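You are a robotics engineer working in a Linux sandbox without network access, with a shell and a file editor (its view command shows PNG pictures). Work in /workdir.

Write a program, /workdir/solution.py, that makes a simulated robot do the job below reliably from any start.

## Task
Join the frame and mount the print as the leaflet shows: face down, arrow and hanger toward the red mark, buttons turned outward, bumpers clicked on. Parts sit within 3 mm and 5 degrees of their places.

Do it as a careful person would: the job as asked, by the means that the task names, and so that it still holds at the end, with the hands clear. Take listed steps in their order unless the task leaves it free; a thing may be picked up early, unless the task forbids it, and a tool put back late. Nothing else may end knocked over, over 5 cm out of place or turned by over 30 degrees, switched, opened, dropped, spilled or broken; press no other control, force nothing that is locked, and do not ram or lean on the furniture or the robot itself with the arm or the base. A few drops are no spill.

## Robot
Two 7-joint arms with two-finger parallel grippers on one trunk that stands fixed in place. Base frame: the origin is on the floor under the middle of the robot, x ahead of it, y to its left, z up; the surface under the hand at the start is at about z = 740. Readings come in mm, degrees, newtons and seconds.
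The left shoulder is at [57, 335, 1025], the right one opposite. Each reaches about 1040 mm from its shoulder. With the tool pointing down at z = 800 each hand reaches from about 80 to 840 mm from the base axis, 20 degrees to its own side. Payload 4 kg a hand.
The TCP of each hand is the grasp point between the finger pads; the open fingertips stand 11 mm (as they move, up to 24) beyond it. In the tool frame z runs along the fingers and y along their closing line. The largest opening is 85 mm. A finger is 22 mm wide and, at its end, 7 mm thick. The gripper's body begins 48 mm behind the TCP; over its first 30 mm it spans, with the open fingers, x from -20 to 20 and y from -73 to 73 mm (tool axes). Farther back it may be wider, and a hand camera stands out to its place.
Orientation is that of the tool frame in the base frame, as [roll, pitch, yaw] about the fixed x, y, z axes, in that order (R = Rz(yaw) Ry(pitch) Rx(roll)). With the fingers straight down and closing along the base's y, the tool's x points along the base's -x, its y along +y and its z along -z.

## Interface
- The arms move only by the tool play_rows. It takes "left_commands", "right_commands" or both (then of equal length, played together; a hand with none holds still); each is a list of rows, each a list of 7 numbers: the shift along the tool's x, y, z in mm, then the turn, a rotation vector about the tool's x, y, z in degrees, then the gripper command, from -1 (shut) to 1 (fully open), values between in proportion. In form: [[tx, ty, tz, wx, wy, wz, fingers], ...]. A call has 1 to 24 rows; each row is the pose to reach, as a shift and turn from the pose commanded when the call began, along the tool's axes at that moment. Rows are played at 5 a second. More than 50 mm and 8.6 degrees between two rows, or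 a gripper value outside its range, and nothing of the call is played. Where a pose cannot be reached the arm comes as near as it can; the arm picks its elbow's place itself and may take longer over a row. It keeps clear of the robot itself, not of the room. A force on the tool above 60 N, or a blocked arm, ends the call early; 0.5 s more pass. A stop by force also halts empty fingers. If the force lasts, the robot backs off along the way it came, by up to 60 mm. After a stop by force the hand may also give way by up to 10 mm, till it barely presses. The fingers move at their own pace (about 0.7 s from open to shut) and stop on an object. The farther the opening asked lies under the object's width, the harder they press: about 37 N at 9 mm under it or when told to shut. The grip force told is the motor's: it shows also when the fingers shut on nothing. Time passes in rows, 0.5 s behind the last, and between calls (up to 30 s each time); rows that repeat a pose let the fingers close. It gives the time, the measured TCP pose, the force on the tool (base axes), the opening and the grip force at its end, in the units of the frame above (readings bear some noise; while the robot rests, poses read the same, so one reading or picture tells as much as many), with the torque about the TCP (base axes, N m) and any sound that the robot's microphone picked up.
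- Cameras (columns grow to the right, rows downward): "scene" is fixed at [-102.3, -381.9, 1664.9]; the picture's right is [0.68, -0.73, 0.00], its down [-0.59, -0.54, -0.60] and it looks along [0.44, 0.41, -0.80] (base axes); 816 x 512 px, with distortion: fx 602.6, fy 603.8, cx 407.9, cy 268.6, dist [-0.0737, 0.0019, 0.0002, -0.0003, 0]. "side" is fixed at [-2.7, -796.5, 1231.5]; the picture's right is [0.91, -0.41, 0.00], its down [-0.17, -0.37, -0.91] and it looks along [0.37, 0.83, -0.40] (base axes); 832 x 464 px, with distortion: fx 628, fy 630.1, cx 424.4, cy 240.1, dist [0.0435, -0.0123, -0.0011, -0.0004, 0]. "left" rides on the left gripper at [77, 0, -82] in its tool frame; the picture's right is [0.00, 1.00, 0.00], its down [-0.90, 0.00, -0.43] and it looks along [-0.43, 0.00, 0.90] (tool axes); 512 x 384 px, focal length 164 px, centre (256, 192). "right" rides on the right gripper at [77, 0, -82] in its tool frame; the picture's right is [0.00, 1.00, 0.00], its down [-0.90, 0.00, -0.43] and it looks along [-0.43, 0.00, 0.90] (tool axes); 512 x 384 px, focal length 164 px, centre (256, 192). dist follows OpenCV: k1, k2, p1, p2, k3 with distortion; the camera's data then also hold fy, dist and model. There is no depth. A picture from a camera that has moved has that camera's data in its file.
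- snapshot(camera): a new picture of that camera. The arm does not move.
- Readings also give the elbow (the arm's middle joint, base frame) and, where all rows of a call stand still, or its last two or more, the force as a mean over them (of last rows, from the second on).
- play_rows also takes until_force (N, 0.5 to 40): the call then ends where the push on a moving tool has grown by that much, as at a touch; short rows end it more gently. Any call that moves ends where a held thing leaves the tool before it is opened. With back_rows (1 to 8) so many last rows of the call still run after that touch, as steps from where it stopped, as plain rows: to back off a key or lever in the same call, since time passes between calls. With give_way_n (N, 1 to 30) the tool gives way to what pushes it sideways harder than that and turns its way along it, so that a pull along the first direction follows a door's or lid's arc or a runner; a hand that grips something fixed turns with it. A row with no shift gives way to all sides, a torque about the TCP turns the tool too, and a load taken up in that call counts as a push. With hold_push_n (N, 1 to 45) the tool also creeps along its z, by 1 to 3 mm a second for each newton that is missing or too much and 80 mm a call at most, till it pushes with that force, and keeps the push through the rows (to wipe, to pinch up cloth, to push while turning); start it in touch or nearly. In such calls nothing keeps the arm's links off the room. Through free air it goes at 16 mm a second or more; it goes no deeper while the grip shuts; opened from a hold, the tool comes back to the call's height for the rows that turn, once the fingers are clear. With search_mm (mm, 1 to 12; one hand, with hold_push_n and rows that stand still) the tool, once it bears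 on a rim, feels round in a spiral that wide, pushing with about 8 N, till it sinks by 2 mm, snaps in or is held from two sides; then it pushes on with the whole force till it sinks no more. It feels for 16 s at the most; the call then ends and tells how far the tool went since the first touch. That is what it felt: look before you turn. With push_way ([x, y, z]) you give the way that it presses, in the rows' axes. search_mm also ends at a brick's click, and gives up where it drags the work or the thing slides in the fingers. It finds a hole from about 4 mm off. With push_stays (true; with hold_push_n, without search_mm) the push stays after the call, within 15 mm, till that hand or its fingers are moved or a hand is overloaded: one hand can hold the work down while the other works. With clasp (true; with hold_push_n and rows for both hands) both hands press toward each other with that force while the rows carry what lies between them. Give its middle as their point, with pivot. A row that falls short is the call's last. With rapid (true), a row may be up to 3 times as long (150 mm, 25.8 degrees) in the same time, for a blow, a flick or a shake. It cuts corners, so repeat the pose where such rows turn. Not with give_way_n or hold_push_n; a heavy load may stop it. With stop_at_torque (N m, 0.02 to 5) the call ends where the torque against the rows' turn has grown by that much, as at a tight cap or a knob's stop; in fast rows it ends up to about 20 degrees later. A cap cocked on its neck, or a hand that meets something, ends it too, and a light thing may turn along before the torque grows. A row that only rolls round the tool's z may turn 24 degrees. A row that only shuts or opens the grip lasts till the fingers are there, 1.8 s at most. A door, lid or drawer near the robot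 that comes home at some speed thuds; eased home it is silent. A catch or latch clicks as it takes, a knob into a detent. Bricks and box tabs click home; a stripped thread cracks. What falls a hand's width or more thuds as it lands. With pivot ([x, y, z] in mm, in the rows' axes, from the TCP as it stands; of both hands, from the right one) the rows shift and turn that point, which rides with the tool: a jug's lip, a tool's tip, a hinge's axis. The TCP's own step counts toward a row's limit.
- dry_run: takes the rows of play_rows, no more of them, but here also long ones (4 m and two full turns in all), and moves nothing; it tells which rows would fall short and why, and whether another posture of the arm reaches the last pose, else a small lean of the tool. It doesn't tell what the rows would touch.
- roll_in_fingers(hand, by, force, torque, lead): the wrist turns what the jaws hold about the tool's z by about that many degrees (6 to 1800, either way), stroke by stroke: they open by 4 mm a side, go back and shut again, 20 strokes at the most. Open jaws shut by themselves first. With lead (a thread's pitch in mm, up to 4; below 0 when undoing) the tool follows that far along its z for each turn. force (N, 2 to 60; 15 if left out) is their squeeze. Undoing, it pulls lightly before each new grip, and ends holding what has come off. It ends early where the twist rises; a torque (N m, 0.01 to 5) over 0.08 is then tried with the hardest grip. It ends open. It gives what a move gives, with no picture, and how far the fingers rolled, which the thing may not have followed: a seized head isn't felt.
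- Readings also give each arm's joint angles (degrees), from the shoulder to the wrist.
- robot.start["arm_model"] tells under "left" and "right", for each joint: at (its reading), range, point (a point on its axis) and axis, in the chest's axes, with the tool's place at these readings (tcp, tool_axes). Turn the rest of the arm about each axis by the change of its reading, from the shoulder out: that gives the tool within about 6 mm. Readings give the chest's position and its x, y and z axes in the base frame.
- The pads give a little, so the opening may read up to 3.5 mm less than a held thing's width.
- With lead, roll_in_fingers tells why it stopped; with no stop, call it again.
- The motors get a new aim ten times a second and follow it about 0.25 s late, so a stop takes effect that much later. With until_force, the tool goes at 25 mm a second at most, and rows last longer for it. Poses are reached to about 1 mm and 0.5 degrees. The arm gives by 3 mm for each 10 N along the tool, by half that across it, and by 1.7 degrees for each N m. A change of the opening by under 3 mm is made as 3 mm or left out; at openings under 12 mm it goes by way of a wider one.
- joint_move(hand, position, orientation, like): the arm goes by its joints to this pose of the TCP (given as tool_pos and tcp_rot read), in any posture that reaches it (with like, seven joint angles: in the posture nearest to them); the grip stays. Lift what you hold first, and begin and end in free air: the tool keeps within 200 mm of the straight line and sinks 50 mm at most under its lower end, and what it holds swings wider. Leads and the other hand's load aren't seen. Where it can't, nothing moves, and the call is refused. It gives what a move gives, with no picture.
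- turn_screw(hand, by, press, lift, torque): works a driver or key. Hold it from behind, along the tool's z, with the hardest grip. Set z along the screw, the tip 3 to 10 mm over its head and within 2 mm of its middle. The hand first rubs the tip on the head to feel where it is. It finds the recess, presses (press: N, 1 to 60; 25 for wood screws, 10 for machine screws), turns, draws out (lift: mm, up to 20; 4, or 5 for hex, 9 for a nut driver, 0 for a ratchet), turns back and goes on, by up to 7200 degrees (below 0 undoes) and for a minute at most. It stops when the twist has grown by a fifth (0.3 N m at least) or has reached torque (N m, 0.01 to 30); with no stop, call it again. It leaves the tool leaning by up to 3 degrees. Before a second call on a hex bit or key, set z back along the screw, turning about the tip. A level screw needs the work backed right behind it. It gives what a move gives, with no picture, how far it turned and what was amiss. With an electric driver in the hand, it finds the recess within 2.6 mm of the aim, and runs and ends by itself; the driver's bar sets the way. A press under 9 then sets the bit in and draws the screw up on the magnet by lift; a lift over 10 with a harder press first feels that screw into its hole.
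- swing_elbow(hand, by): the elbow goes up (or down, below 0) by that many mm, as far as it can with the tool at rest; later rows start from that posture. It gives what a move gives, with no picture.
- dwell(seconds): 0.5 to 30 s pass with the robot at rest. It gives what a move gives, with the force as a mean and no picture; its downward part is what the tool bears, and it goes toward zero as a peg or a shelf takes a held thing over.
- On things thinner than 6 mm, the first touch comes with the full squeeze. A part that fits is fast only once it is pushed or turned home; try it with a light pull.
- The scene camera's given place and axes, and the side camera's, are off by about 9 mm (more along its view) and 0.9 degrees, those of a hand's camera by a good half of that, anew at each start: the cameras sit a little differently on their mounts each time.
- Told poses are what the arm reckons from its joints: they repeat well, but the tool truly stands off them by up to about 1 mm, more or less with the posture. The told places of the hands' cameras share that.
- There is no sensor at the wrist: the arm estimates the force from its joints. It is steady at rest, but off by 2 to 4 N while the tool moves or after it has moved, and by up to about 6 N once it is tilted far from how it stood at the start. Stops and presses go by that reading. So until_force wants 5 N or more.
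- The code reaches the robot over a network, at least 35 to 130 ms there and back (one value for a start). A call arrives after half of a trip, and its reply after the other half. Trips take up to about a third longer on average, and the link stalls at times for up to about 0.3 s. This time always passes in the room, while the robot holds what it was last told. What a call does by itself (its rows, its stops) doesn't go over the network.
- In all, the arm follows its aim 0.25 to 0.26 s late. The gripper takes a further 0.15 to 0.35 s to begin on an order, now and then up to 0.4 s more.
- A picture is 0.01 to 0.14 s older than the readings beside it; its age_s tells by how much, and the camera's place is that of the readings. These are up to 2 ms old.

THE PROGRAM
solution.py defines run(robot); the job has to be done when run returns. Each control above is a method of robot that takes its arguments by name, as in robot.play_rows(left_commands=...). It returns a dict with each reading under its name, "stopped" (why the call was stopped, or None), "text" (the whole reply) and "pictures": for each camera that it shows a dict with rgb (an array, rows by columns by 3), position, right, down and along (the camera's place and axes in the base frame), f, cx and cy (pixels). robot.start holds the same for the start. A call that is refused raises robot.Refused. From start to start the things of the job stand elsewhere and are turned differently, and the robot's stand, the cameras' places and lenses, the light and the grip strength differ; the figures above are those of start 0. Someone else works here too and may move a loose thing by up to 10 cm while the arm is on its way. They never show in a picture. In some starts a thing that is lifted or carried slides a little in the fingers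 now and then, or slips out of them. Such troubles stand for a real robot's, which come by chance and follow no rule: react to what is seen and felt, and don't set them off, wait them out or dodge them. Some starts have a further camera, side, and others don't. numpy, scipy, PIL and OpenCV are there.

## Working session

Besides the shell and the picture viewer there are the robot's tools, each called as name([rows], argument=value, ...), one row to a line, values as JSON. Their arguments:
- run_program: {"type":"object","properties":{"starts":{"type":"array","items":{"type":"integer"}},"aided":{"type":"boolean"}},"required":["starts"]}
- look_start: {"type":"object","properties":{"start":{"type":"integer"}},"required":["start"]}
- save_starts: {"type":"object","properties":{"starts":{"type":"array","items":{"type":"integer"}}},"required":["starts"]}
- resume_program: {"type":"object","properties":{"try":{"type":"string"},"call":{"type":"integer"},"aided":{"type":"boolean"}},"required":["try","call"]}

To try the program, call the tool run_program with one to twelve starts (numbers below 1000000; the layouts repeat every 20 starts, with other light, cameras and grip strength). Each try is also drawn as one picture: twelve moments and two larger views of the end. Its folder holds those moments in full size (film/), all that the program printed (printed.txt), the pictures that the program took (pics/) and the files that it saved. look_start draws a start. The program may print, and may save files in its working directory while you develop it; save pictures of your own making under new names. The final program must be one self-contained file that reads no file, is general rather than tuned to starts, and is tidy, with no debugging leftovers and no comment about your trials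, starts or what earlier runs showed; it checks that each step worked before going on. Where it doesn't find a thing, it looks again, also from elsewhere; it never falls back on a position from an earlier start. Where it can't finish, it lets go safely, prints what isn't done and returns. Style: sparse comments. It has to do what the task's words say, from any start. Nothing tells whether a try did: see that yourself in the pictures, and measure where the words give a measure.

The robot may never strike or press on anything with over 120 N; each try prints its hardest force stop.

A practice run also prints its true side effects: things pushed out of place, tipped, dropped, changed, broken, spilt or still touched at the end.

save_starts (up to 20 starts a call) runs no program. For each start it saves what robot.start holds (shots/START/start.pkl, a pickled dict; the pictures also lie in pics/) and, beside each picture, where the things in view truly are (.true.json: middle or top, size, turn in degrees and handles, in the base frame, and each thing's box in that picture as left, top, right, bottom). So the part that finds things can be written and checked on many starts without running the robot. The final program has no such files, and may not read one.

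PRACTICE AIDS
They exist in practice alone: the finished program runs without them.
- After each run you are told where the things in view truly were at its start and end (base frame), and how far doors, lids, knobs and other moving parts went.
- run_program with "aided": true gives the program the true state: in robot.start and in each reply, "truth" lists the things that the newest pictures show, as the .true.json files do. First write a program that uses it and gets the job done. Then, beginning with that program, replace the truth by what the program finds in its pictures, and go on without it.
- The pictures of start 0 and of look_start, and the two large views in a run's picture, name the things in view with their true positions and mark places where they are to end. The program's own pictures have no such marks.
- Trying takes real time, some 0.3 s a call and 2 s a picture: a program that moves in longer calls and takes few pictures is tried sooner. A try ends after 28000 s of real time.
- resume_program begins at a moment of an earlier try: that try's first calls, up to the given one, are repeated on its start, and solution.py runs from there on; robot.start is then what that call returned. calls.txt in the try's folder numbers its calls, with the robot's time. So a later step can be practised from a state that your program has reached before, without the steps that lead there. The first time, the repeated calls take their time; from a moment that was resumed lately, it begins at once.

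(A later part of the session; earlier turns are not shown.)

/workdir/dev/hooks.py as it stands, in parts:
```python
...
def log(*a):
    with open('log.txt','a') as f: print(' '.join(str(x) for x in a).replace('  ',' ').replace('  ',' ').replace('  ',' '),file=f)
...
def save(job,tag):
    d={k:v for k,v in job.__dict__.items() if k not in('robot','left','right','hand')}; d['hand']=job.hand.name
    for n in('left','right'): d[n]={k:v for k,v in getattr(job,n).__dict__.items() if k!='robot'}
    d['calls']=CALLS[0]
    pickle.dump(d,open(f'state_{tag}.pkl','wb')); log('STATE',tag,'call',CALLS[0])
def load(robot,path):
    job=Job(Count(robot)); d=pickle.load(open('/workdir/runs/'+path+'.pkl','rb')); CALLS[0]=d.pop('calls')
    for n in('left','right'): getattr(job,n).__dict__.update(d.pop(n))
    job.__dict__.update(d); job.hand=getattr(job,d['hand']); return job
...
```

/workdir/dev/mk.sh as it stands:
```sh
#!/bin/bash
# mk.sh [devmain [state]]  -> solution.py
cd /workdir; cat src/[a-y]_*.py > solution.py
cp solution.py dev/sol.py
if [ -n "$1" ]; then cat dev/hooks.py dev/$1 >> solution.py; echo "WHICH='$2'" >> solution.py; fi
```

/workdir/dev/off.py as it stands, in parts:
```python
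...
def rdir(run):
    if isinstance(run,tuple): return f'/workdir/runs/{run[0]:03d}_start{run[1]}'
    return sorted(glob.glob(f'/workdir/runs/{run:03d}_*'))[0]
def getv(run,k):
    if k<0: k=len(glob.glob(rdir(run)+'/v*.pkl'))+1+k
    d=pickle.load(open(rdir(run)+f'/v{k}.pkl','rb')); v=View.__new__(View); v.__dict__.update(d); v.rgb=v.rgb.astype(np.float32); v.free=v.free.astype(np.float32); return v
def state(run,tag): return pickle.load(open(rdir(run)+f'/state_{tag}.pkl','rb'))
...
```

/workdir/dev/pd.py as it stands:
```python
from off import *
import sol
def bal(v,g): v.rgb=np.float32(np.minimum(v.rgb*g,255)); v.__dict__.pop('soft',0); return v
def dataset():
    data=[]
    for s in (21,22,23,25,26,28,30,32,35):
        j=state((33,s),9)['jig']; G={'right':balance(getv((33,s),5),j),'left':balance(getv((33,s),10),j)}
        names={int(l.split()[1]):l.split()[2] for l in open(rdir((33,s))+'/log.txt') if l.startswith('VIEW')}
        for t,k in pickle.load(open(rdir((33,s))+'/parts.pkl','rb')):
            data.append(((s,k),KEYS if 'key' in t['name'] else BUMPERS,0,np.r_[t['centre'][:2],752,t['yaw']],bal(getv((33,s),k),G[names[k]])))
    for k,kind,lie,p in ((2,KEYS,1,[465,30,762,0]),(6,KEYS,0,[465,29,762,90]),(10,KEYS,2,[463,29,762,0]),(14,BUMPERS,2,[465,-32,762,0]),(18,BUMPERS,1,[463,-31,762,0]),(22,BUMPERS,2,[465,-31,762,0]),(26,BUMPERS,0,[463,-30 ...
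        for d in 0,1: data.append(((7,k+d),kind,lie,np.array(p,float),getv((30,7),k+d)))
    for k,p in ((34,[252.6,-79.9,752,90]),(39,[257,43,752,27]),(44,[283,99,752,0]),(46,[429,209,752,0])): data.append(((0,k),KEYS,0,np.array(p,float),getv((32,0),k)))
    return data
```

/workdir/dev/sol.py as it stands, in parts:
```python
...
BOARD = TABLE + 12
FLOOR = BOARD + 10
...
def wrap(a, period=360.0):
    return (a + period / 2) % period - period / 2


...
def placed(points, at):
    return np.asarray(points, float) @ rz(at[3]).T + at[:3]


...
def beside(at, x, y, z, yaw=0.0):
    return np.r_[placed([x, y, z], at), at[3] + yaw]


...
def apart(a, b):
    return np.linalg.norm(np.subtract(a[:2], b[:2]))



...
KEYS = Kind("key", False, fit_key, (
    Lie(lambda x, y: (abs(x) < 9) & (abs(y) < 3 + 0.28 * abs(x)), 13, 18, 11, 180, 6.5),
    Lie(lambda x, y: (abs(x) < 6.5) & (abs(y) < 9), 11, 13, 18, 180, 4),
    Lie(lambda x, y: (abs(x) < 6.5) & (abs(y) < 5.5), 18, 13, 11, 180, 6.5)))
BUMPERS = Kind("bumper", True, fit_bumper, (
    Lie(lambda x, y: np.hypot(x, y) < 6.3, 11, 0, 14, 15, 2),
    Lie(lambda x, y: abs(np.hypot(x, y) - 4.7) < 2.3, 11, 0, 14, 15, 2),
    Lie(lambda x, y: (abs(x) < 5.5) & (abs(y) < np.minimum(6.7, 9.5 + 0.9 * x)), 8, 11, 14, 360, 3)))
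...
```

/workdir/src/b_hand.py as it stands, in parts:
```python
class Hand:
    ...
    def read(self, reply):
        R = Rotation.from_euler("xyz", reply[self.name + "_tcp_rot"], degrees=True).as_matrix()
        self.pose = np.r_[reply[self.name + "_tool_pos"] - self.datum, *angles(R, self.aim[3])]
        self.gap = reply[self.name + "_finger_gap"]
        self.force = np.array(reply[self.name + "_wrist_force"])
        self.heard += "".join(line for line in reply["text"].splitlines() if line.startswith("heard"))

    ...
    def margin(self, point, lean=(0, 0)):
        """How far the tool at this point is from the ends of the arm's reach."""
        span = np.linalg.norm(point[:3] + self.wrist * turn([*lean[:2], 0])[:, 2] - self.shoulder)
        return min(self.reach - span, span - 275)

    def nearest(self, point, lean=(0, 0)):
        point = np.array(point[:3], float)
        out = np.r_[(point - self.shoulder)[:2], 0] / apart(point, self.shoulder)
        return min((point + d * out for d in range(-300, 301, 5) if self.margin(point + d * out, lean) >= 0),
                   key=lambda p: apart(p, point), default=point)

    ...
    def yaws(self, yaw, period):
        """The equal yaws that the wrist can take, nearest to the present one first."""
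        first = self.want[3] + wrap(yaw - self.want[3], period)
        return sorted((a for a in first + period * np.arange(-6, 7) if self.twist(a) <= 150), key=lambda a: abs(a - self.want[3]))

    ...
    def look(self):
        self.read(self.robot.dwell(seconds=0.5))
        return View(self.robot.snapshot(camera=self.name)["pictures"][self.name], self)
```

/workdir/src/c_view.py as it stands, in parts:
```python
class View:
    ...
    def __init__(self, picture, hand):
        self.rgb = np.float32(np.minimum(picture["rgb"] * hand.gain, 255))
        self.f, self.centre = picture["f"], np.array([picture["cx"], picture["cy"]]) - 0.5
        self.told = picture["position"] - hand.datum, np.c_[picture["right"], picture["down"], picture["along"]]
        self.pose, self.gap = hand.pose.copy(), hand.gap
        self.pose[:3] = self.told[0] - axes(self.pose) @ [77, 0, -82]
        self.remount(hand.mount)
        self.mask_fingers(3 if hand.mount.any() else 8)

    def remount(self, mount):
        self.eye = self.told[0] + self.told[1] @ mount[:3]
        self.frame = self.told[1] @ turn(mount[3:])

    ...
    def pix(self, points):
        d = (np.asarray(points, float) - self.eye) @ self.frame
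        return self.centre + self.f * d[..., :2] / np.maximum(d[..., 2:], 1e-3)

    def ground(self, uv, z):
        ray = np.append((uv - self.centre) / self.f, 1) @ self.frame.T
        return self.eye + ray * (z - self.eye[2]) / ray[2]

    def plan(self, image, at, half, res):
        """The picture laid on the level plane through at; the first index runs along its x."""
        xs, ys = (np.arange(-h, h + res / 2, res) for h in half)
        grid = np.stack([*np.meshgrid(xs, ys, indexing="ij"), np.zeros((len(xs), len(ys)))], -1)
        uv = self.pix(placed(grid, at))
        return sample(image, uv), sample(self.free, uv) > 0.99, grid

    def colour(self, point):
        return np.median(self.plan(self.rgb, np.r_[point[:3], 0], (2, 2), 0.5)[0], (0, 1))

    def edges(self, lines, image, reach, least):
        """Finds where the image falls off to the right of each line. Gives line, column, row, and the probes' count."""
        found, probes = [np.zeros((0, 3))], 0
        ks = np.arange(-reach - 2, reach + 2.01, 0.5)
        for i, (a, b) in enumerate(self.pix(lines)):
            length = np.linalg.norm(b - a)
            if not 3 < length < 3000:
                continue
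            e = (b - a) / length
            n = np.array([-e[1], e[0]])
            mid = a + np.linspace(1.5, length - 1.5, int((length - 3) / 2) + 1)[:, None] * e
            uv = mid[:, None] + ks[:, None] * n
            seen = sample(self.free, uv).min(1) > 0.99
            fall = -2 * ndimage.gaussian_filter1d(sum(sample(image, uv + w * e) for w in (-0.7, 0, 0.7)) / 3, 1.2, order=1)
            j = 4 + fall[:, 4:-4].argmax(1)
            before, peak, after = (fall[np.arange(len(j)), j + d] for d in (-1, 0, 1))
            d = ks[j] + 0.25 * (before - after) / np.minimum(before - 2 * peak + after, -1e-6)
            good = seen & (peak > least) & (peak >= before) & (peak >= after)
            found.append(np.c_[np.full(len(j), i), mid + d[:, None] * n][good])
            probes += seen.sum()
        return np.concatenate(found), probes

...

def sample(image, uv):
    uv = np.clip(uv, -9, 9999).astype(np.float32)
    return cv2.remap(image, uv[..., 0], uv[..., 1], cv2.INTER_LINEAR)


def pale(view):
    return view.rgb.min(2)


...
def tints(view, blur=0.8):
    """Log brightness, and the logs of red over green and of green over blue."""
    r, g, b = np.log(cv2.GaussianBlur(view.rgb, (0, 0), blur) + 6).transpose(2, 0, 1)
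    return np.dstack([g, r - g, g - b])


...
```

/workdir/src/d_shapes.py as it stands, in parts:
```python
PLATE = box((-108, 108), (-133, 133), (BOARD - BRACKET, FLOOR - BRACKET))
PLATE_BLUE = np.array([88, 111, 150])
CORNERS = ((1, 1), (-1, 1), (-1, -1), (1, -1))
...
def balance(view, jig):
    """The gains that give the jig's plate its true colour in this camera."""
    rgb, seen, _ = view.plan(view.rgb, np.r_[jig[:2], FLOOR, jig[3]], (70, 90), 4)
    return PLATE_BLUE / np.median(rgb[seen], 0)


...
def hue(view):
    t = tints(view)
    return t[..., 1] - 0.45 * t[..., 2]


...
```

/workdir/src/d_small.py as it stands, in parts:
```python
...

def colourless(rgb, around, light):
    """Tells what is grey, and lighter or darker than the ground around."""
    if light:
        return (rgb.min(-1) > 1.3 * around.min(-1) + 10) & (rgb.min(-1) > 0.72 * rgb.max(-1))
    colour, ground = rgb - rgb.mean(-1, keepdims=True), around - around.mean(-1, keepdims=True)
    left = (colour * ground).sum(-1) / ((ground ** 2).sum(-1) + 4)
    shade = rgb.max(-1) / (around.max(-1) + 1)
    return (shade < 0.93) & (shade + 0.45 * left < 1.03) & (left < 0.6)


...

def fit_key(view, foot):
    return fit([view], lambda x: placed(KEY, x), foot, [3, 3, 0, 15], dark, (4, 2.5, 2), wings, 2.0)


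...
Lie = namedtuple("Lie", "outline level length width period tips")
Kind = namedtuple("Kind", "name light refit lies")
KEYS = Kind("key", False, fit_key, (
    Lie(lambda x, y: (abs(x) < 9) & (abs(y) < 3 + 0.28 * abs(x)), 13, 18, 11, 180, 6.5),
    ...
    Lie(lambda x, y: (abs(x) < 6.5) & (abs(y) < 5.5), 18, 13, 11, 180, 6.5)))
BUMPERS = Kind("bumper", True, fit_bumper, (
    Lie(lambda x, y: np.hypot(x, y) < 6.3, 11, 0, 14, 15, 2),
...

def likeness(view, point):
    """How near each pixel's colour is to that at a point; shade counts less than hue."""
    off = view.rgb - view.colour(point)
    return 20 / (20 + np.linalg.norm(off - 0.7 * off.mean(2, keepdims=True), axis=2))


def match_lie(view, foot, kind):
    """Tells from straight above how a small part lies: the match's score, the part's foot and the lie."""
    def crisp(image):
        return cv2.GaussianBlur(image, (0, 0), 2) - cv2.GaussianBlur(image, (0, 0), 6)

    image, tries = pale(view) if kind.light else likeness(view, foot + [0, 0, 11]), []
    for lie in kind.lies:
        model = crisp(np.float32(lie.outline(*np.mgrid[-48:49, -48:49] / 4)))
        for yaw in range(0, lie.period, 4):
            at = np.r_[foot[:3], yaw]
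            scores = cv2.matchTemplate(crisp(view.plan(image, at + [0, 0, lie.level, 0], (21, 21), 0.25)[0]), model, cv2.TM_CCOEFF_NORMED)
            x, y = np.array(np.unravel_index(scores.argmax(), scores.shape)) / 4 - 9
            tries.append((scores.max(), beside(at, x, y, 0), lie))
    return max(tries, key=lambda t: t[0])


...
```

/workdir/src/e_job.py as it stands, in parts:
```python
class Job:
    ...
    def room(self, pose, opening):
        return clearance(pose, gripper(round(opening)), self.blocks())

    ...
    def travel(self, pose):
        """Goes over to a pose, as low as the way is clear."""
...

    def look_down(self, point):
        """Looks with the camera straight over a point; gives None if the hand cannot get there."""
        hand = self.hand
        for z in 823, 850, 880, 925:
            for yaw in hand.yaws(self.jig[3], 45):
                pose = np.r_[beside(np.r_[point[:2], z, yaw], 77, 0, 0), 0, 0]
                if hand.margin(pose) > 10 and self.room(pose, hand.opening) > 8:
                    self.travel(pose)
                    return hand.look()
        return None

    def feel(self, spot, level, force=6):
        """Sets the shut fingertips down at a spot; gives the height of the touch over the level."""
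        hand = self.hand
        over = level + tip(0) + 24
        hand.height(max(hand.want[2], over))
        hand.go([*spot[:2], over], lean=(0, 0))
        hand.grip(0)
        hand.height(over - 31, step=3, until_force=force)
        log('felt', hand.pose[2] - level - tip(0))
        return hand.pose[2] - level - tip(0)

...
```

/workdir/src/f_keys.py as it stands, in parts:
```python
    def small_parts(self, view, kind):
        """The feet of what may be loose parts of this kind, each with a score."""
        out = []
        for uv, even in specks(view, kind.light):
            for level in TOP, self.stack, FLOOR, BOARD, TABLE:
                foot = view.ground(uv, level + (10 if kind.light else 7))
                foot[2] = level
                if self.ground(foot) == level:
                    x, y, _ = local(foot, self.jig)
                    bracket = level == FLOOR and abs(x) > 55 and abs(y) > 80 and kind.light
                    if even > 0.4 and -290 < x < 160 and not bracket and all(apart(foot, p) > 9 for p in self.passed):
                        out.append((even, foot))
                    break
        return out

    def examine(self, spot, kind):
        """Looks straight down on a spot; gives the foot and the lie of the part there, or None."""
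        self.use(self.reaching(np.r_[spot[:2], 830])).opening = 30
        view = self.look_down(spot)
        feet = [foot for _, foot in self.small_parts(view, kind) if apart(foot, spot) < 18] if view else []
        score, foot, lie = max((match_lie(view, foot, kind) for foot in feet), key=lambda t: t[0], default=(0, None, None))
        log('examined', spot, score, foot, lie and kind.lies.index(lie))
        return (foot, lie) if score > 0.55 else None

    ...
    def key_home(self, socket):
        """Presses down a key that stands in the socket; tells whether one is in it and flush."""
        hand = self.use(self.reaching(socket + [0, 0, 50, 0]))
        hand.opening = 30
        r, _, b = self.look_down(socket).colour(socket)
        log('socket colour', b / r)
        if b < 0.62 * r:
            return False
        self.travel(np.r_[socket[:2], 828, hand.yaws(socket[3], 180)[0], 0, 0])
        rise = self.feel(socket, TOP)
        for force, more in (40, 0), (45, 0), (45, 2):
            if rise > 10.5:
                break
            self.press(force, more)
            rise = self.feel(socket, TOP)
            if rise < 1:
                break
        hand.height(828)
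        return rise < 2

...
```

View /workdir/view/q8.png

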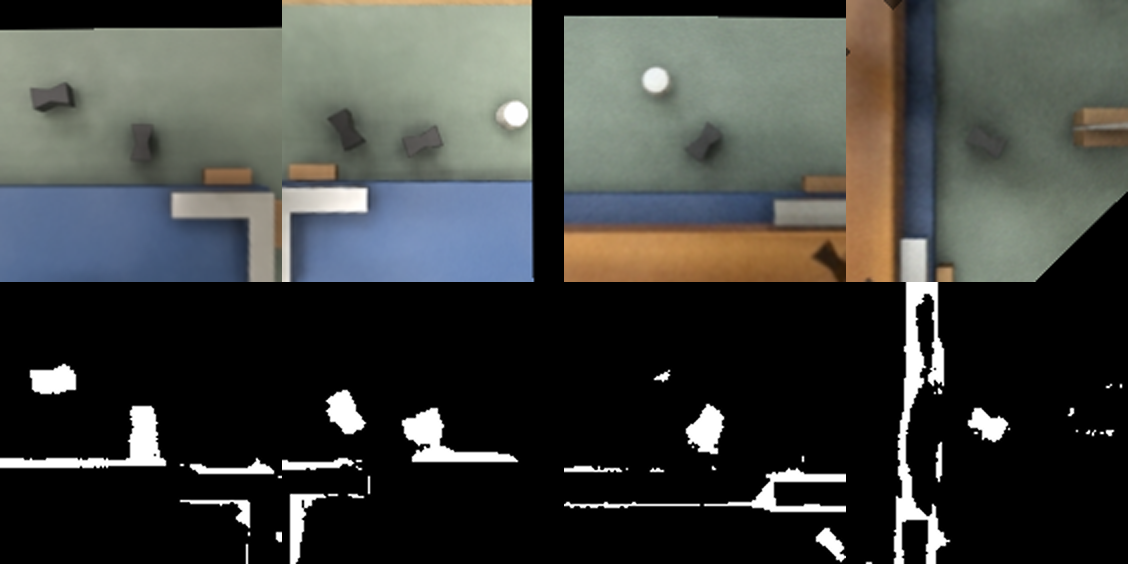

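```bash
cd /workdir && python3 - <<'E'
def sub(f,a,b):
    s=open(f).read(); assert s.count(a)==1,(f,a,s.count(a)); open(f,'w').write(s.replace(a,b))
sub('src/d_shapes.py','''    """The gains that give the jig's plate its true colour in this camera."""
    rgb, seen, _ = view.plan(view.rgb, np.r_[jig[:2], FLOOR, jig[3]], (70, 90), 4)
    return PLATE_BLUE / np.median(rgb[seen], 0)''','''    """The gains that give the board round the jig its true colour in this camera; its shaded parts are not overexposed."""
    rgb, seen, grid = view.plan(view.rgb, np.r_[placed([-30, 0, 0], jig)[:2], BOARD, jig[3]], (155, 200), 3)
    rgb = rgb[seen & ((grid[..., 0] < -100) | (np.abs(grid[..., 1]) > 160))]
    return GREEN / np.median(rgb[rgb[:, 1] <= np.median(rgb[:, 1])], 0)''')
sub('src/d_shapes.py','''PLATE_BLUE = np.array([88, 111, 150])''','''GREEN = np.array([116, 124, 111])''')
E
dev/mk.sh; cd dev; sed -i "s/balance(getv((33,s),5),j)/balance(getv((33,s),2),j)/; s/balance(getv((33,s),10),j)/balance(getv((33,s),7),j)/" pd.py
python3 - <<'E'
s=open('pd.py').read()
s=s.replace("getv((30,7),k+d)))","bal(getv((30,7),k+d),balance(getv((30,7),1),np.array([467,0,770,0.])))))")
s=s.replace("getv((32,0),k)))","bal(getv((32,0),k),balance(getv((32,0),7),np.array([417,50,770,0.])))))")
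open('pd.py','w').write(s)
E
cat > q8.py <<'E'
from pd import *
A=dataset()
for K in KEYS,BUMPERS:
    D=[d for d in A if d[1] is K]
    T=np.array([np.median(v.plan(tints(v),np.r_[p[:2],p[2]+12,0],(2,2),0.5)[0],(0,1)) for tag,kind,lie,p,v in D]); print(np.percentile(T,[0,10,50,90,100],axis=0))
    T=np.array([np.median(v.plan(tints(v),np.r_[p[:2],p[2]+12,0],(18,18),0.5)[0],(0,1)) for tag,kind,lie,p,v in D if tag[0]!=7]); print('board',np.percentile(T,[0,10,50,90,100],axis=0))
for s in (21,22,23,25,26,28,30,32,35):
    j=state((33,s),9)['jig']; print(s,[balance(getv((33,s),k),j) for k in (2,5,7,10)])
v=getv((32,0),47); bal(v,balance(getv((32,0),7),np.array([417,50,770,0.]))); print('socket',np.median(v.plan(tints(v),np.r_[336.7,155.3,781,0],(2,2),0.5)[0],(0,1)))
E
python3 q8.py
```

```text
[[ 3.85  0.01 -0.  ]
 [ 4.08  0.02  0.  ]
 [ 4.27  0.02  0.01]
 [ 4.45  0.03  0.03]
 [ 4.64  0.04  0.03]]
board [[ 4.33 -0.07  0.09]
 [ 4.41 -0.07  0.09]
 [ 4.63 -0.06  0.1 ]
 [ 4.78 -0.06  0.12]
 [ 4.95 -0.05  0.12]]
[[ 4.65 -0.    0.  ]
 [ 5.18  0.02  0.03]
 [ 5.31  0.03  0.04]
 [ 5.46  0.04  0.06]
 [ 5.48  0.05  0.06]]
board [[ 4.62 -0.07  0.09]
 [ 4.65 -0.07  0.1 ]
 [ 4.77 -0.06  0.11]
 [ 4.88 -0.06  0.11]
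 [ 4.98 -0.06  0.11]]
21 [array([0.98, 0.95, 0.94]), array([1.06, 1.03, 1.03]), array([0.94, 0.94, 0.94]), array([0.91, 0.9 , 0.91])]
22 [array([1.02, 1.03, 1.05]), array([1.06, 1.08, 1.1 ]), array([0.85, 0.84, 0.85]), array([0.88, 0.86, 0.88])]
23 [array([0.93, 0.95, 0.97]), array([1.03, 1.05, 1.09]), array([1.  , 0.97, 0.98]), array([0.87, 0.84, 0.85])]
25 [array([0.77, 0.83, 0.84]), array([0.86, 0.91, 0.94]), array([0.85, 0.82, 0.8 ]), array([0.94, 0.91, 0.89])]
26 [array([0.93, 0.92, 0.93]), array([0.95, 0.94, 0.96]), array([0.9 , 0.9 , 0.92]), array([0.94, 0.94, 0.95])]
28 [array([0.67, 0.67, 0.67]), array([0.65, 0.65, 0.66]), array([0.84, 0.82, 0.83]), array([0.91, 0.89, 0.9 ])]
30 [array([0.97, 0.95, 0.93]), array([1.09, 1.05, 1.05]), array([0.86, 0.83, 0.82]), array([0.89, 0.86, 0.85])]
32 [array([0.91, 0.94, 0.97]), array([1.13, 1.17, 1.22]), array([0.84, 0.85, 0.89]), array([0.91, 0.91, 0.96])]
35 [array([0.97, 1.  , 1.03]), array([1.05, 1.08, 1.13]), array([1.01, 1.  , 1.03]), array([0.98, 0.97, 1.01])]
socket [4.25 0.15 0.11]
```

```bash
cd /workdir && python3 - <<'E'
def sub(f,a,b):
    s=open(f).read(); assert s.count(a)==1,(f,a,s.count(a)); open(f,'w').write(s.replace(a,b))
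def cut(f,a,b,new):
    s=open(f).read(); i=s.index(a); j=s.index(b,i); open(f,'w').write(s[:i]+new+s[j:])
f='src/d_small.py'
cut(f,'def colourless','def fit_key','''def unlike(view, kind):
    """How far each pixel's colour is from a part's; shade counts less than hue."""
    return np.linalg.norm((tints(view, 0.5) - np.float32(kind.tint)) * np.float32([0.1, 1, 1]), axis=2)


def specks(view, kind):
    """The pixels of small spots that have the part's colour, each with a score for how well it stands alone."""
    at = np.r_[view.eye[:2], FLOOR, 0]
    off, seen, grid = view.plan(unlike(view, kind), at, (230, 230), 1)
    shade, _, _ = view.plan(tints(view), at, (230, 230), 1)
    around = cv2.morphologyEx(cv2.GaussianBlur(off, (0, 0), 1), cv2.MORPH_CLOSE, cv2.getStructuringElement(cv2.MORPH_ELLIPSE, (29, 29)))
    spot = seen & (off < 0.6 * around) & (np.abs(shade[..., 0] - kind.tint[0]) < 0.7)
    count, labels, stats, _ = cv2.connectedComponentsWithStats(cv2.morphologyEx(np.uint8(spot), cv2.MORPH_OPEN, np.ones((5, 5))))
    border = ndimage.binary_dilation(~seen, iterations=2)
    for k in range(1, count):
        blob = labels == k
        if 60 < stats[k, 4] < 900 and stats[k, 2:4].max() < 45 and not border[blob].any() and np.percentile(off[blob], 20) < 0.06:
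            away = cv2.distanceTransform(np.uint8(~blob), cv2.DIST_L2, 3)
            ring = shade[(away > 4) & (away < 8) & seen][:, 1:]
            even = (np.linalg.norm(ring - np.median(ring, 0), axis=1) < 0.1) & (np.linalg.norm(ring - kind.tint[1:], axis=1) > 0.06)
            yield view.pix(at[:3] + grid[blob].mean(0)), even.mean()


''')
cut(f,'def likeness','def match_lie','')
sub(f,'''pale(view) if kind.light else likeness(view, foot + [0, 0, 11]), []''','''pale(view) if kind is BUMPERS else 1 / (0.3 + unlike(view, kind)), []''')
sub(f,'name light refit lies','name tint refit lies')
sub(f,'"key", False,','"key", (4.25, 0.025, 0.015),')
sub(f,'"bumper", True,','"bumper", (5.4, 0.03, 0.04),')
E
dev/mk.sh; cd dev; cat > q9.py <<'E'
from pd import *
from multiprocessing import Pool
cv2.setNumThreads(1)
def one(s):
    j=state((33,s),9)['jig']; G={'right':balance(getv((33,s),2),j),'left':balance(getv((33,s),7),j)}
    names={int(l.split()[1]):l.split()[2] for l in open(rdir((33,s))+'/log.txt') if l.startswith('VIEW')}
    T=[t for t,k in pickle.load(open(rdir((33,s))+'/parts.pkl','rb'))]; out=[]
    for k in range(2,len(names)+1):
        v=bal(getv((33,s),k),G[names[k]])
        for kind in KEYS,BUMPERS:
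            F=[(v.ground(uv,759 if kind is KEYS else 762),e) for uv,e in specks(v,kind)]
            P=[np.array(t['centre'],float) for t in T if kind.name in t['name']]
            for p in P:
                _,seen,_=v.plan(v.rgb,np.r_[p[:2],758,0],(18,18),2)
                if seen.all() and apart(p,v.eye)<200:
                    f,e=min(F,key=lambda f:apart(f[0],p),default=(p+99,0))
                    out.append(('true',kind.name,s,k,apart(f,p),e,apart(p,v.eye),v.pose[2]))
            for f,e in F:
                if min(apart(f,p) for p in P)>10: out.append(('false',kind.name,s,k,0,e,*(f-j[:3])[:2]))
    return out
with Pool(2) as P: R=sum(P.map(one,(21,22,23,25,26,28,30,32,35)),[])
for n in 'key','bumper':
    T=[r for r in R if r[:2]==('true',n)]; F=[r for r in R if r[:2]==('false',n)]
    print(n,len(T),'missed',[(r[2],r[3],round(r[6]),round(r[7])) for r in T if r[4]>10])
    print(' err',np.percentile([r[4] for r in T if r[4]<10],[50,90,100]),'even',np.percentile([r[5] for r in T if r[4]<10],[0,5,50]))
    print(' false',len(F),[(r[2],r[3],round(r[5],2),round(r[6]),round(r[7])) for r in F if r[5]>0.6][:25],sum(r[5]>0.4 for r in F))
E
time python3 q9.py
```

```text
key 245 missed [(21, 9, 166, 859), (23, 2, 140, 859), (23, 5, 149, 930), (23, 5, 187, 930), (23, 12, 145, 929), (25, 3, 165, 859), (25, 13, 161, 930), (32, 2, 130, 859), (32, 5, 194, 929), (32, 11, 126, 929), (35, 7, 152, 859), (35, 9, 162, 859), (35, 10, 183, 929)]
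 err [3.01 7.43 9.93] even [0.53 0.81 1.  ]
 false 104 [(21, 2, np.float64(0.67), -34, -149), (21, 3, np.float64(0.79), -127, -31), (21, 4, np.float64(0.8), -35, -148), (21, 8, np.float64(1.0), -169, 31), (21, 8, np.float64(0.79), -134, -27), (21, 9, np.float64(0.99), -120, -172), (21, 9, np.float64(0.77), -38, -162), (23, 2, np.float64(1.0), -155, 87), (23, 2, np.float64(0.97), -140, -57), (23, 5, np.float64(1.0), -142, -108), (23, 5, np.float64(1.0), -136, -68), (25, 3, np.float64(0.94), 100, 170), (25, 8, np.float64(0.82), -125, 2), (25, 12, np.float64(0.68), -276, 161), (25, 12, np.float64(0.62), -274, 242), (25, 22, np.float64(0.62), -235, 12), (26, 12, np.float64(0.76), -272, 256), (26, 12, np.float64(0.94), 2, 262), (28, 7, np.float64(1.0), -169, 67), (28, 8, np.float64(1.0), -170, 64), (28, 11, np.float64(1.0), -134, -105), (28, 17, np.float64(0.68), -237, 66), (28, 20, np.float64(0.66), -238, 36), (30, 4, np.float64(0.75), -36, 142), (30, 8, np.float64(0.79), -126, -50)] 58
bumper 144 missed [(21, 9, 159, 859), (25, 2, 140, 859), (25, 2, 182, 859), (25, 5, 142, 929), (25, 11, 144, 929), (32, 6, 150, 930), (32, 7, 149, 859), (32, 11, 152, 929), (32, 12, 193, 929), (32, 13, 152, 928)]
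 err [1.52 7.34 9.99] even [0.85 0.95 1.  ]
 false 227 [(21, 9, np.float64(0.98), -38, -169), (21, 13, np.float64(0.7), -43, 126), (21, 15, np.float64(0.69), -36, 128), (21, 15, np.float64(0.79), -35, 451), (22, 15, np.float64(0.66), -34, 130), (23, 11, np.float64(0.97), -112, 302), (23, 11, np.float64(0.96), -112, 335), (23, 12, np.float64(0.82), 29, 222), (23, 12, np.float64(0.78), 30, 245), (23, 12, np.float64(0.91), 30, 297), (23, 14, np.float64(0.73), -120, 138), (23, 15, np.float64(0.89), -36, 172), (25, 11, np.float64(1.0), -124, 9), (25, 13, np.float64(0.95), -35, 270), (25, 15, np.float64(0.67), -25, 344), (25, 15, np.float64(0.75), -25, 374), (25, 15, np.float64(0.8), -25, 409), (25, 15, np.float64(0.79), -23, 448), (25, 18, np.float64(0.61), 59, 123), (26, 2, np.float64(0.73), -73, 127), (26, 15, np.float64(0.89), -31, 211), (26, 15, np.float64(0.92), -31, 245), (28, 13, np.float64(0.67), -39, 128), (28, 15, np.float64(0.69), -33, 128), (28, 20, np.float64(0.83), -97, 101)] 88
real	0m11.991s
user	0m18.266s
sys	0m3.075s
```

```bash
cd /workdir/dev; sed -i "s/v=bal(getv((33,s),k),G\[names\[k\]\])/v=bal(getv((33,s),k),G[names[k]]); v.remount(state((33,s),9)[names[k]]['mount'])/; s/round(r\[5\],2)/round(float(r[5]),2)/" q9.py; python3 q9.py
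```

```text
key 244 missed [(23, 12, 145, 929), (25, 13, 161, 930)]
 err [2.44 5.01 7.85] even [0.53 0.8  1.  ]
 false 93 [(21, 2, 0.66, -36, -149), (21, 3, 0.8, -128, -30), (21, 4, 0.79, -37, -149), (21, 8, 0.79, -128, -32), (21, 9, 0.78, -37, -150), (22, 7, 0.88, -232, -20), (22, 7, 0.88, -232, 10), (22, 7, 0.9, -232, 58), (23, 2, 0.9, -233, -94), (23, 2, 0.87, -233, -62), (25, 8, 0.8, -127, 4), (25, 12, 0.68, -276, 161), (25, 12, 0.62, -274, 242), (25, 22, 0.62, -235, 12), (26, 12, 0.76, -272, 256), (26, 12, 0.94, 2, 262), (28, 17, 0.68, -237, 66), (28, 20, 0.66, -238, 36), (30, 4, 0.75, -37, 146), (30, 7, 0.6, -34, 147), (30, 8, 0.8, -127, -46), (30, 9, 0.74, -36, 146), (30, 17, 0.68, -240, 118), (30, 18, 0.69, -238, 39), (30, 20, 0.7, -236, -86)] 46
bumper 143 missed [(25, 2, 139, 859), (25, 2, 181, 859), (25, 5, 143, 929), (32, 6, 152, 930), (32, 7, 145, 859), (32, 12, 193, 929), (32, 13, 152, 928)]
 err [0.85 1.67 3.36] even [0.85 0.94 1.  ]
 false 207 [(21, 13, 0.7, -43, 126), (21, 15, 0.69, -36, 128), (21, 15, 0.79, -35, 451), (22, 15, 0.66, -34, 130), (23, 11, 0.96, -109, 334), (23, 12, 0.82, 29, 222), (23, 12, 0.78, 30, 245), (23, 12, 0.91, 30, 297), (23, 14, 0.73, -120, 138), (23, 15, 0.89, -36, 172), (25, 13, 0.95, -35, 270), (25, 15, 0.67, -25, 344), (25, 15, 0.75, -25, 374), (25, 15, 0.8, -25, 409), (25, 15, 0.79, -23, 448), (25, 18, 0.61, 59, 123), (26, 2, 0.66, -67, 127), (26, 15, 0.89, -31, 211), (26, 15, 0.92, -31, 245), (28, 13, 0.67, -39, 128), (28, 15, 0.69, -33, 128), (28, 20, 0.83, -97, 101), (30, 13, 0.66, -41, 131), (30, 15, 0.79, -30, 451), (30, 18, 0.61, -97, 104)] 79
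```

```bash
cd /workdir/dev; cat > q10.py <<'E'
from pd import *
ims=[];ms=[]
for s,k,kind in ((25,2,BUMPERS),(25,5,BUMPERS),(32,6,BUMPERS),(32,7,BUMPERS),(23,12,KEYS),(25,13,KEYS)):
    j=state((33,s),9)['jig']; G={'right':balance(getv((33,s),2),j),'left':balance(getv((33,s),7),j)}
    names={int(l.split()[1]):l.split()[2] for l in open(rdir((33,s))+'/log.txt') if l.startswith('VIEW')}
    v=bal(getv((33,s),k),G[names[k]]); v.remount(state((33,s),9)[names[k]]['mount'])
    F=[v.ground(uv,760) for uv,e in specks(v,kind)]
    for t,_ in pickle.load(open(rdir((33,s))+'/parts.pkl','rb')):
        p=np.array(t['centre'],float)
        if kind.name in t['name'] and apart(p,v.eye)<200 and min([apart(f,p) for f in F]+[99])>10:
            at=np.r_[p[:2],762,0]; im,seen,_=v.plan(v.rgb,at,(30,30),0.3); off=v.plan(unlike(v,kind),at,(30,30),0.3)[0]
            ims.append(np.uint8(im*(0.5+0.5*seen[...,None]))); ms.append(np.dstack([np.uint8(np.clip(off*1200,0,255))]*3)); print(s,k,np.median(v.plan(tints(v),at,(2,2),.5)[0],(0,1)))
vw.save('q10',vw.grid(ims+ms,len(ims)))
E
python3 q10.py
```

```text
25 2 [ 5.38 -0.06  0.04]
25 2 [ 5.38 -0.06  0.03]
25 5 [ 5.38 -0.07 -0.01]
25 5 [0. 0. 0.]
32 6 [ 5.5  -0.03 -0.01]
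32 7 [ 5.41 -0.01 -0.05]
23 12 [ 5.17 -0.24  0.09]
25 13 [5.04 0.06 0.15]
```

View /workdir/view/q10.png

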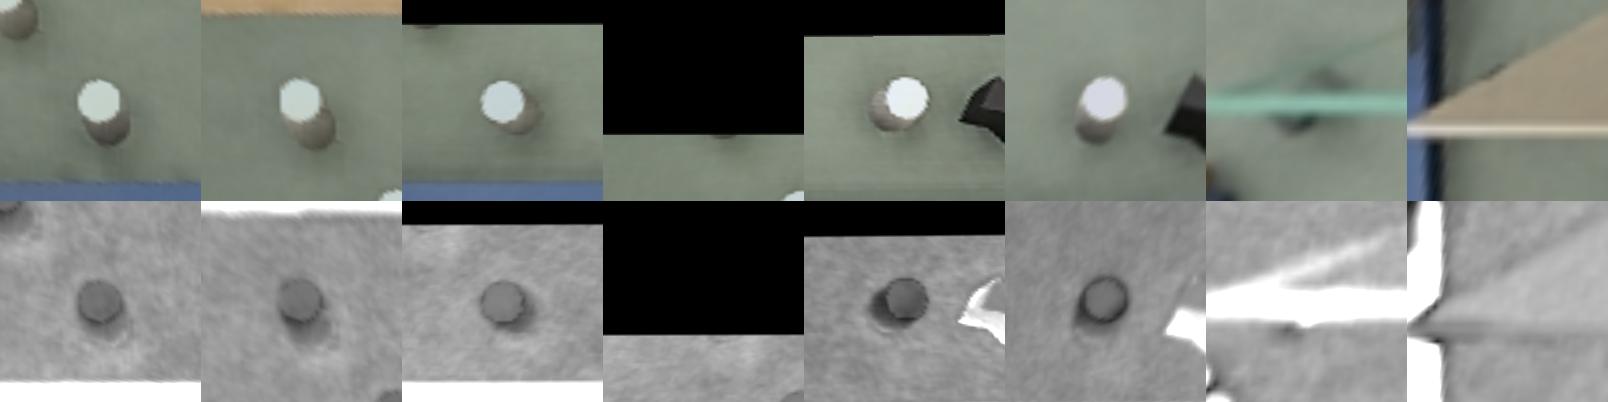

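```bash
cd /workdir && cat > dev/ed.py <<'E'
def sub(f,a,b):
    f='/workdir/src/'+f; s=open(f).read(); assert s.count(a)==1,(f,a,s.count(a)); open(f,'w').write(s.replace(a,b))
def cut(f,a,b,new):
    f='/workdir/src/'+f; s=open(f).read(); i=s.index(a); j=s.index(b,i) if b else len(s); open(f,'w').write(s[:i]+new+s[j:])
E
cd dev && python3 - <<'E'
from ed import *
sub('c_view.py','''self.rgb = np.float32(np.minimum(picture["rgb"] * hand.gain, 255))''','''self.rgb = balanced(picture["rgb"], hand.gain)''')
sub('c_view.py','''def sample(image''','''def balanced(raw, gain):
    """Overexposed channels are raised to the others, so that white stays white."""
    rgb, full = raw * gain, raw > 250
    rgb = np.where(full, rgb.max(2, keepdims=True), rgb)
    rgb[full.all(2)] = 255
    return np.float32(np.minimum(rgb, 255))


def sample(image''')
sub('d_small.py','(5.4, 0.03, 0.04)','(5.35, 0.02, 0.025)')
sub('f_keys.py','specks(view, kind.light)','specks(view, kind)')
sub('f_keys.py','(10 if kind.light else 7)','(10 if kind is BUMPERS else 7)')
sub('f_keys.py','and kind.light','and kind is BUMPERS')
sub('f_keys.py','-290 < x < 160','-222 < x < 160')
E
sed -i 's/v.rgb=np.float32(np.minimum(v.rgb\*g,255))/v.rgb=balanced(v.rgb,g)/' pd.py; cd ..; dev/mk.sh; cd dev; python3 q9.py | cut -c1-400
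cat > q7.py <<'E'
from pd import *
from multiprocessing import Pool
cv2.setNumThreads(1)
D=dataset()
def ev(i):
    tag,kind,lie,p,v=D[i]
    F=[v.ground(uv,p[2]+7) for uv,e in specks(v,kind)]
    f=min(F,key=lambda f:apart(f,p),default=None)
    if f is None or apart(f,p)>8: print('no speck',tag); f=p[:3]+[1,1,0]
    f=np.r_[f[:2],p[2]]
    o=[match_lie(v,f,kind._replace(lies=[L])) if kind is KEYS else None for L in kind.lies]
    if kind is BUMPERS:
        import sol; o=[]
        for L in kind.lies:
            k2=kind._replace(lies=[L]); sol.BUMPERS=k2; o.append(match_lie(v,f,k2)); sol.BUMPERS=kind
    return [kind is KEYS,o[lie][0],o[lie][0]-max(x[0] for i,x in enumerate(o) if i!=lie),apart(o[lie][1],p),abs(wrap(o[lie][1][3]-p[3],180))*(tag[0]>20)*(kind is KEYS),*tag]
with Pool(2) as P: R=np.array(P.map(ev,range(len(D))))
for k in 1,0:
    r=R[R[:,0]==k]; print(r[np.argsort(r[:,1])][:4]); print(r[np.argsort(r[:,2])][:4]); print(np.median(r,0),r.max(0))
E
python3 q7.py
```

```text
key 244 missed [(23, 12, 145, 929), (25, 13, 161, 930)]
 err [2.44 5.01 7.85] even [0.53 0.8  1.  ]
 false 93 [(21, 2, 0.66, -36, -149), (21, 3, 0.8, -128, -30), (21, 4, 0.79, -37, -149), (21, 8, 0.79, -127, -31), (21, 9, 0.78, -37, -150), (22, 7, 0.88, -232, -20), (22, 7, 0.88, -232, 10), (22, 7, 0.9, -232, 58), (23, 2, 0.9, -233, -94), (23, 2, 0.87, -233, -62), (25, 8, 0.8, -127, 4), (25, 12, 0.68, -276, 161), (25, 12, 0.62, -274, 242), (25, 22, 0.62, -235, 12), (26, 12, 0.76, -272, 256), (26,
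bumper 143 missed []
 err [0.8  1.64 6.89] even [0.65 0.95 1.  ]
 false 199 [(21, 13, 0.7, -42, 125), (21, 15, 0.71, -36, 127), (21, 15, 0.61, 169, 210), (22, 7, 0.68, 64, -127), (22, 13, 0.63, -41, 130), (22, 13, 0.93, -40, 194), (22, 15, 0.67, -34, 130), (23, 12, 0.92, 31, 246), (23, 12, 0.95, 31, 297), (23, 14, 0.91, -120, 293), (23, 14, 0.94, -120, 347), (23, 17, 0.66, -59, 127), (25, 13, 0.62, -36, 131), (25, 15, 0.91, -25, 374), (25, 15, 0.78, -23, 448), 
[[ 1.    0.63  0.28  0.4   0.    0.   46.  ]
 [ 1.    0.65  0.29  0.86  0.    0.   34.  ]
 [ 1.    0.68  0.23  0.47  0.    0.   39.  ]
 [ 1.    0.71  0.29  0.71  0.    0.   44.  ]]
[[ 1.    0.79  0.19  0.84  0.    7.    3.  ]
 [ 1.    0.82  0.2   0.87  0.    7.    2.  ]
 [ 1.    0.68  0.23  0.47  0.    0.   39.  ]
 [ 1.    0.84  0.25  0.65  0.    7.   11.  ]]
[ 1.    0.83  0.34  0.65  1.   25.   18.  ] [ 1.    0.9   0.42  1.29  3.   35.   46.  ]
[[ 0.    0.86  0.23  0.45  0.    7.   14.  ]
 [ 0.    0.89  0.27  0.58  0.    7.   15.  ]
 [ 0.    0.9   0.33  0.95  0.    7.   22.  ]
 [ 0.    0.91  0.4   1.14  0.    7.   23.  ]]
[[ 0.    0.92  0.18  1.04  0.    7.   27.  ]
 [ 0.    0.92  0.2   0.88  0.   32.   22.  ]
 [ 0.    0.92  0.2   0.65  0.   35.   22.  ]
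 [ 0.    0.92  0.2   1.35  0.    7.   26.  ]]
[ 0.    0.93  0.26  0.74  0.   23.   21.5 ] [ 0.    0.96  0.44  1.35  0.   35.   27.  ]
```

```bash
cd /workdir/dev && python3 - <<'E'
from ed import *
cut('c_view.py','    def colour(','    def edges(','')
sub('f_keys.py','''        r, _, b = self.look_down(socket).colour(socket)
        log('socket colour', b / r)
        if b < 0.62 * r:
            return False
''','''        view = self.look_down(socket)
        off, _, _ = view.plan(unlike(view, KEYS), socket, (5, 1.5), 0.5)
        log('socket colour', np.median(off))
        if np.median(off) > 0.09:
            return False
''')
sub('f_keys.py',''' < 18] if view else []''',''' < 18]''')
sub('f_keys.py','score > 0.55','score > 0.52')
cut('e_job.py','    def look_down(','    def feel(','''    def look_down(self, point):
        """Looks with the camera straight over a point, or failing that from high over it."""
        hand = self.hand
        poses = (np.r_[beside(np.r_[point[:2], z, yaw], 77, 0, 0), 0, 0] for z in (823, 850, 880, 925) for yaw in hand.yaws(self.jig[3], 45))
        high = np.r_[hand.nearest([*point[:2], 940]), hand.want[3], 0, 0]
        self.travel(next((p for p in poses if hand.margin(p) > 10 and self.room(p, hand.opening) > 8), high))
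        return hand.look()

''')
E
cd ..; dev/mk.sh none.py
```

```text
(no output)
```

run_program(starts=[0])

```text
start 0: the program ran to its end; ended at 958 s after 677 calls; force stops 0; side effects: none; picture: runs/038_start0/film.png
truly, at the start (base frame, mm): long moulding middle [515.0, -250.0, 761.0], turned -90.0 degrees; long moulding middle [355.0, -250.0, 761.0], turned -90.0 degrees; short moulding middle [435.0, -250.0, 761.0], turned -90.0 degrees; short moulding middle [285.0, -215.0, 761.0], turned 96.0 degrees; butterfly key middle [283.0, 99.0, 758.0], turned -40.0 degrees; butterfly key middle [429.0, 209.0, 758.0], turned -117.0 degrees; butterfly key middle [257.0, 43.0, 758.0], turned 26.0 degrees; butterfly key middle [252.0, -80.0, 758.0], turned -90.0 degrees; acrylic sheet middle [252.0, 345.0, 817.0], turned -90.0 degrees; large window mount middle [338.0, 345.0, 817.0], turned -90.0 degrees; river print middle [423.0, 345.0, 817.0], turned 90.0 degrees; buttoned back middle [507.0, 345.0, 817.0], turned -90.0 degrees; wall bumper middle [252.0, 75.0, 757.0], turned -90.0 degrees; wall bumper middle [282.0, 4.0, 757.0], turned -77.0 degrees; upper right frame button middle [504.0, 303.0, 871.0], turned to -0.0 degrees (shut 90.0, open 0.0); upper left frame button middle [504.0, 383.0, 871.0], turned to -0.0 degrees (shut 90.0, open 0.0)
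truly, at the end (base frame, mm): long moulding middle [495.0, 49.0, 771.0], turned 90.0 degrees; long moulding middle [340.0, 50.0, 771.0], turned -90.0 degrees; short moulding middle [418.0, 152.0, 771.0], turned -180.0 degrees; short moulding middle [418.0, -53.0, 771.0], turned 0.0 degrees; butterfly key middle [336.0, 156.0, 775.0], turned 45.0 degrees; butterfly key middle [499.0, -57.0, 775.0], turned -137.0 degrees; butterfly key middle [336.0, -56.0, 775.0], turned -47.0 degrees; butterfly key middle [498.0, 156.0, 775.0], turned -45.0 degrees; acrylic sheet middle [416.0, 51.0, 768.0], turned -90.0 degrees; large window mount middle [416.0, 50.0, 770.0], turned -90.0 degrees; river print middle [409.0, 48.0, 777.0], turned -90.0 degrees; buttoned back middle [507.0, 345.0, 817.0], turned -90.0 degrees; wall bumper middle [252.0, 75.0, 757.0], turned -90.0 degrees; wall bumper middle [282.0, 4.0, 757.0], turned -77.0 degrees; upper left frame button middle [502.0, 383.0, 871.0], turned to -0.0 degrees (shut 90.0, open 0.0); upper right frame button middle [502.0, 303.0, 871.0], turned to -0.0 degrees (shut 90.0, open 0.0)
truly, parts that move: upper right frame button turns from 90 (shut) to 0 (open) degrees: -0 at the start, -0 to -0 on the way, -0 at the end; upper left frame button turns from 90 (shut) to 0 (open) degrees: -0 at the start, -0 to -0 on the way, -0 at the end; right frame button turns from 90 (shut) to 0 (open) degrees: 0 at the start, 0 to 0 on the way, 0 at the end; lower right frame button turns from 90 (shut) to 0 (open) degrees: 0 at the start, 0 to 0 on the way, 0 at the end
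Stopped, as a sheet does not lie flat in the frame. Not done: laying in the print, laying in the back, turning the buttons, clicking on the bumpers.
```

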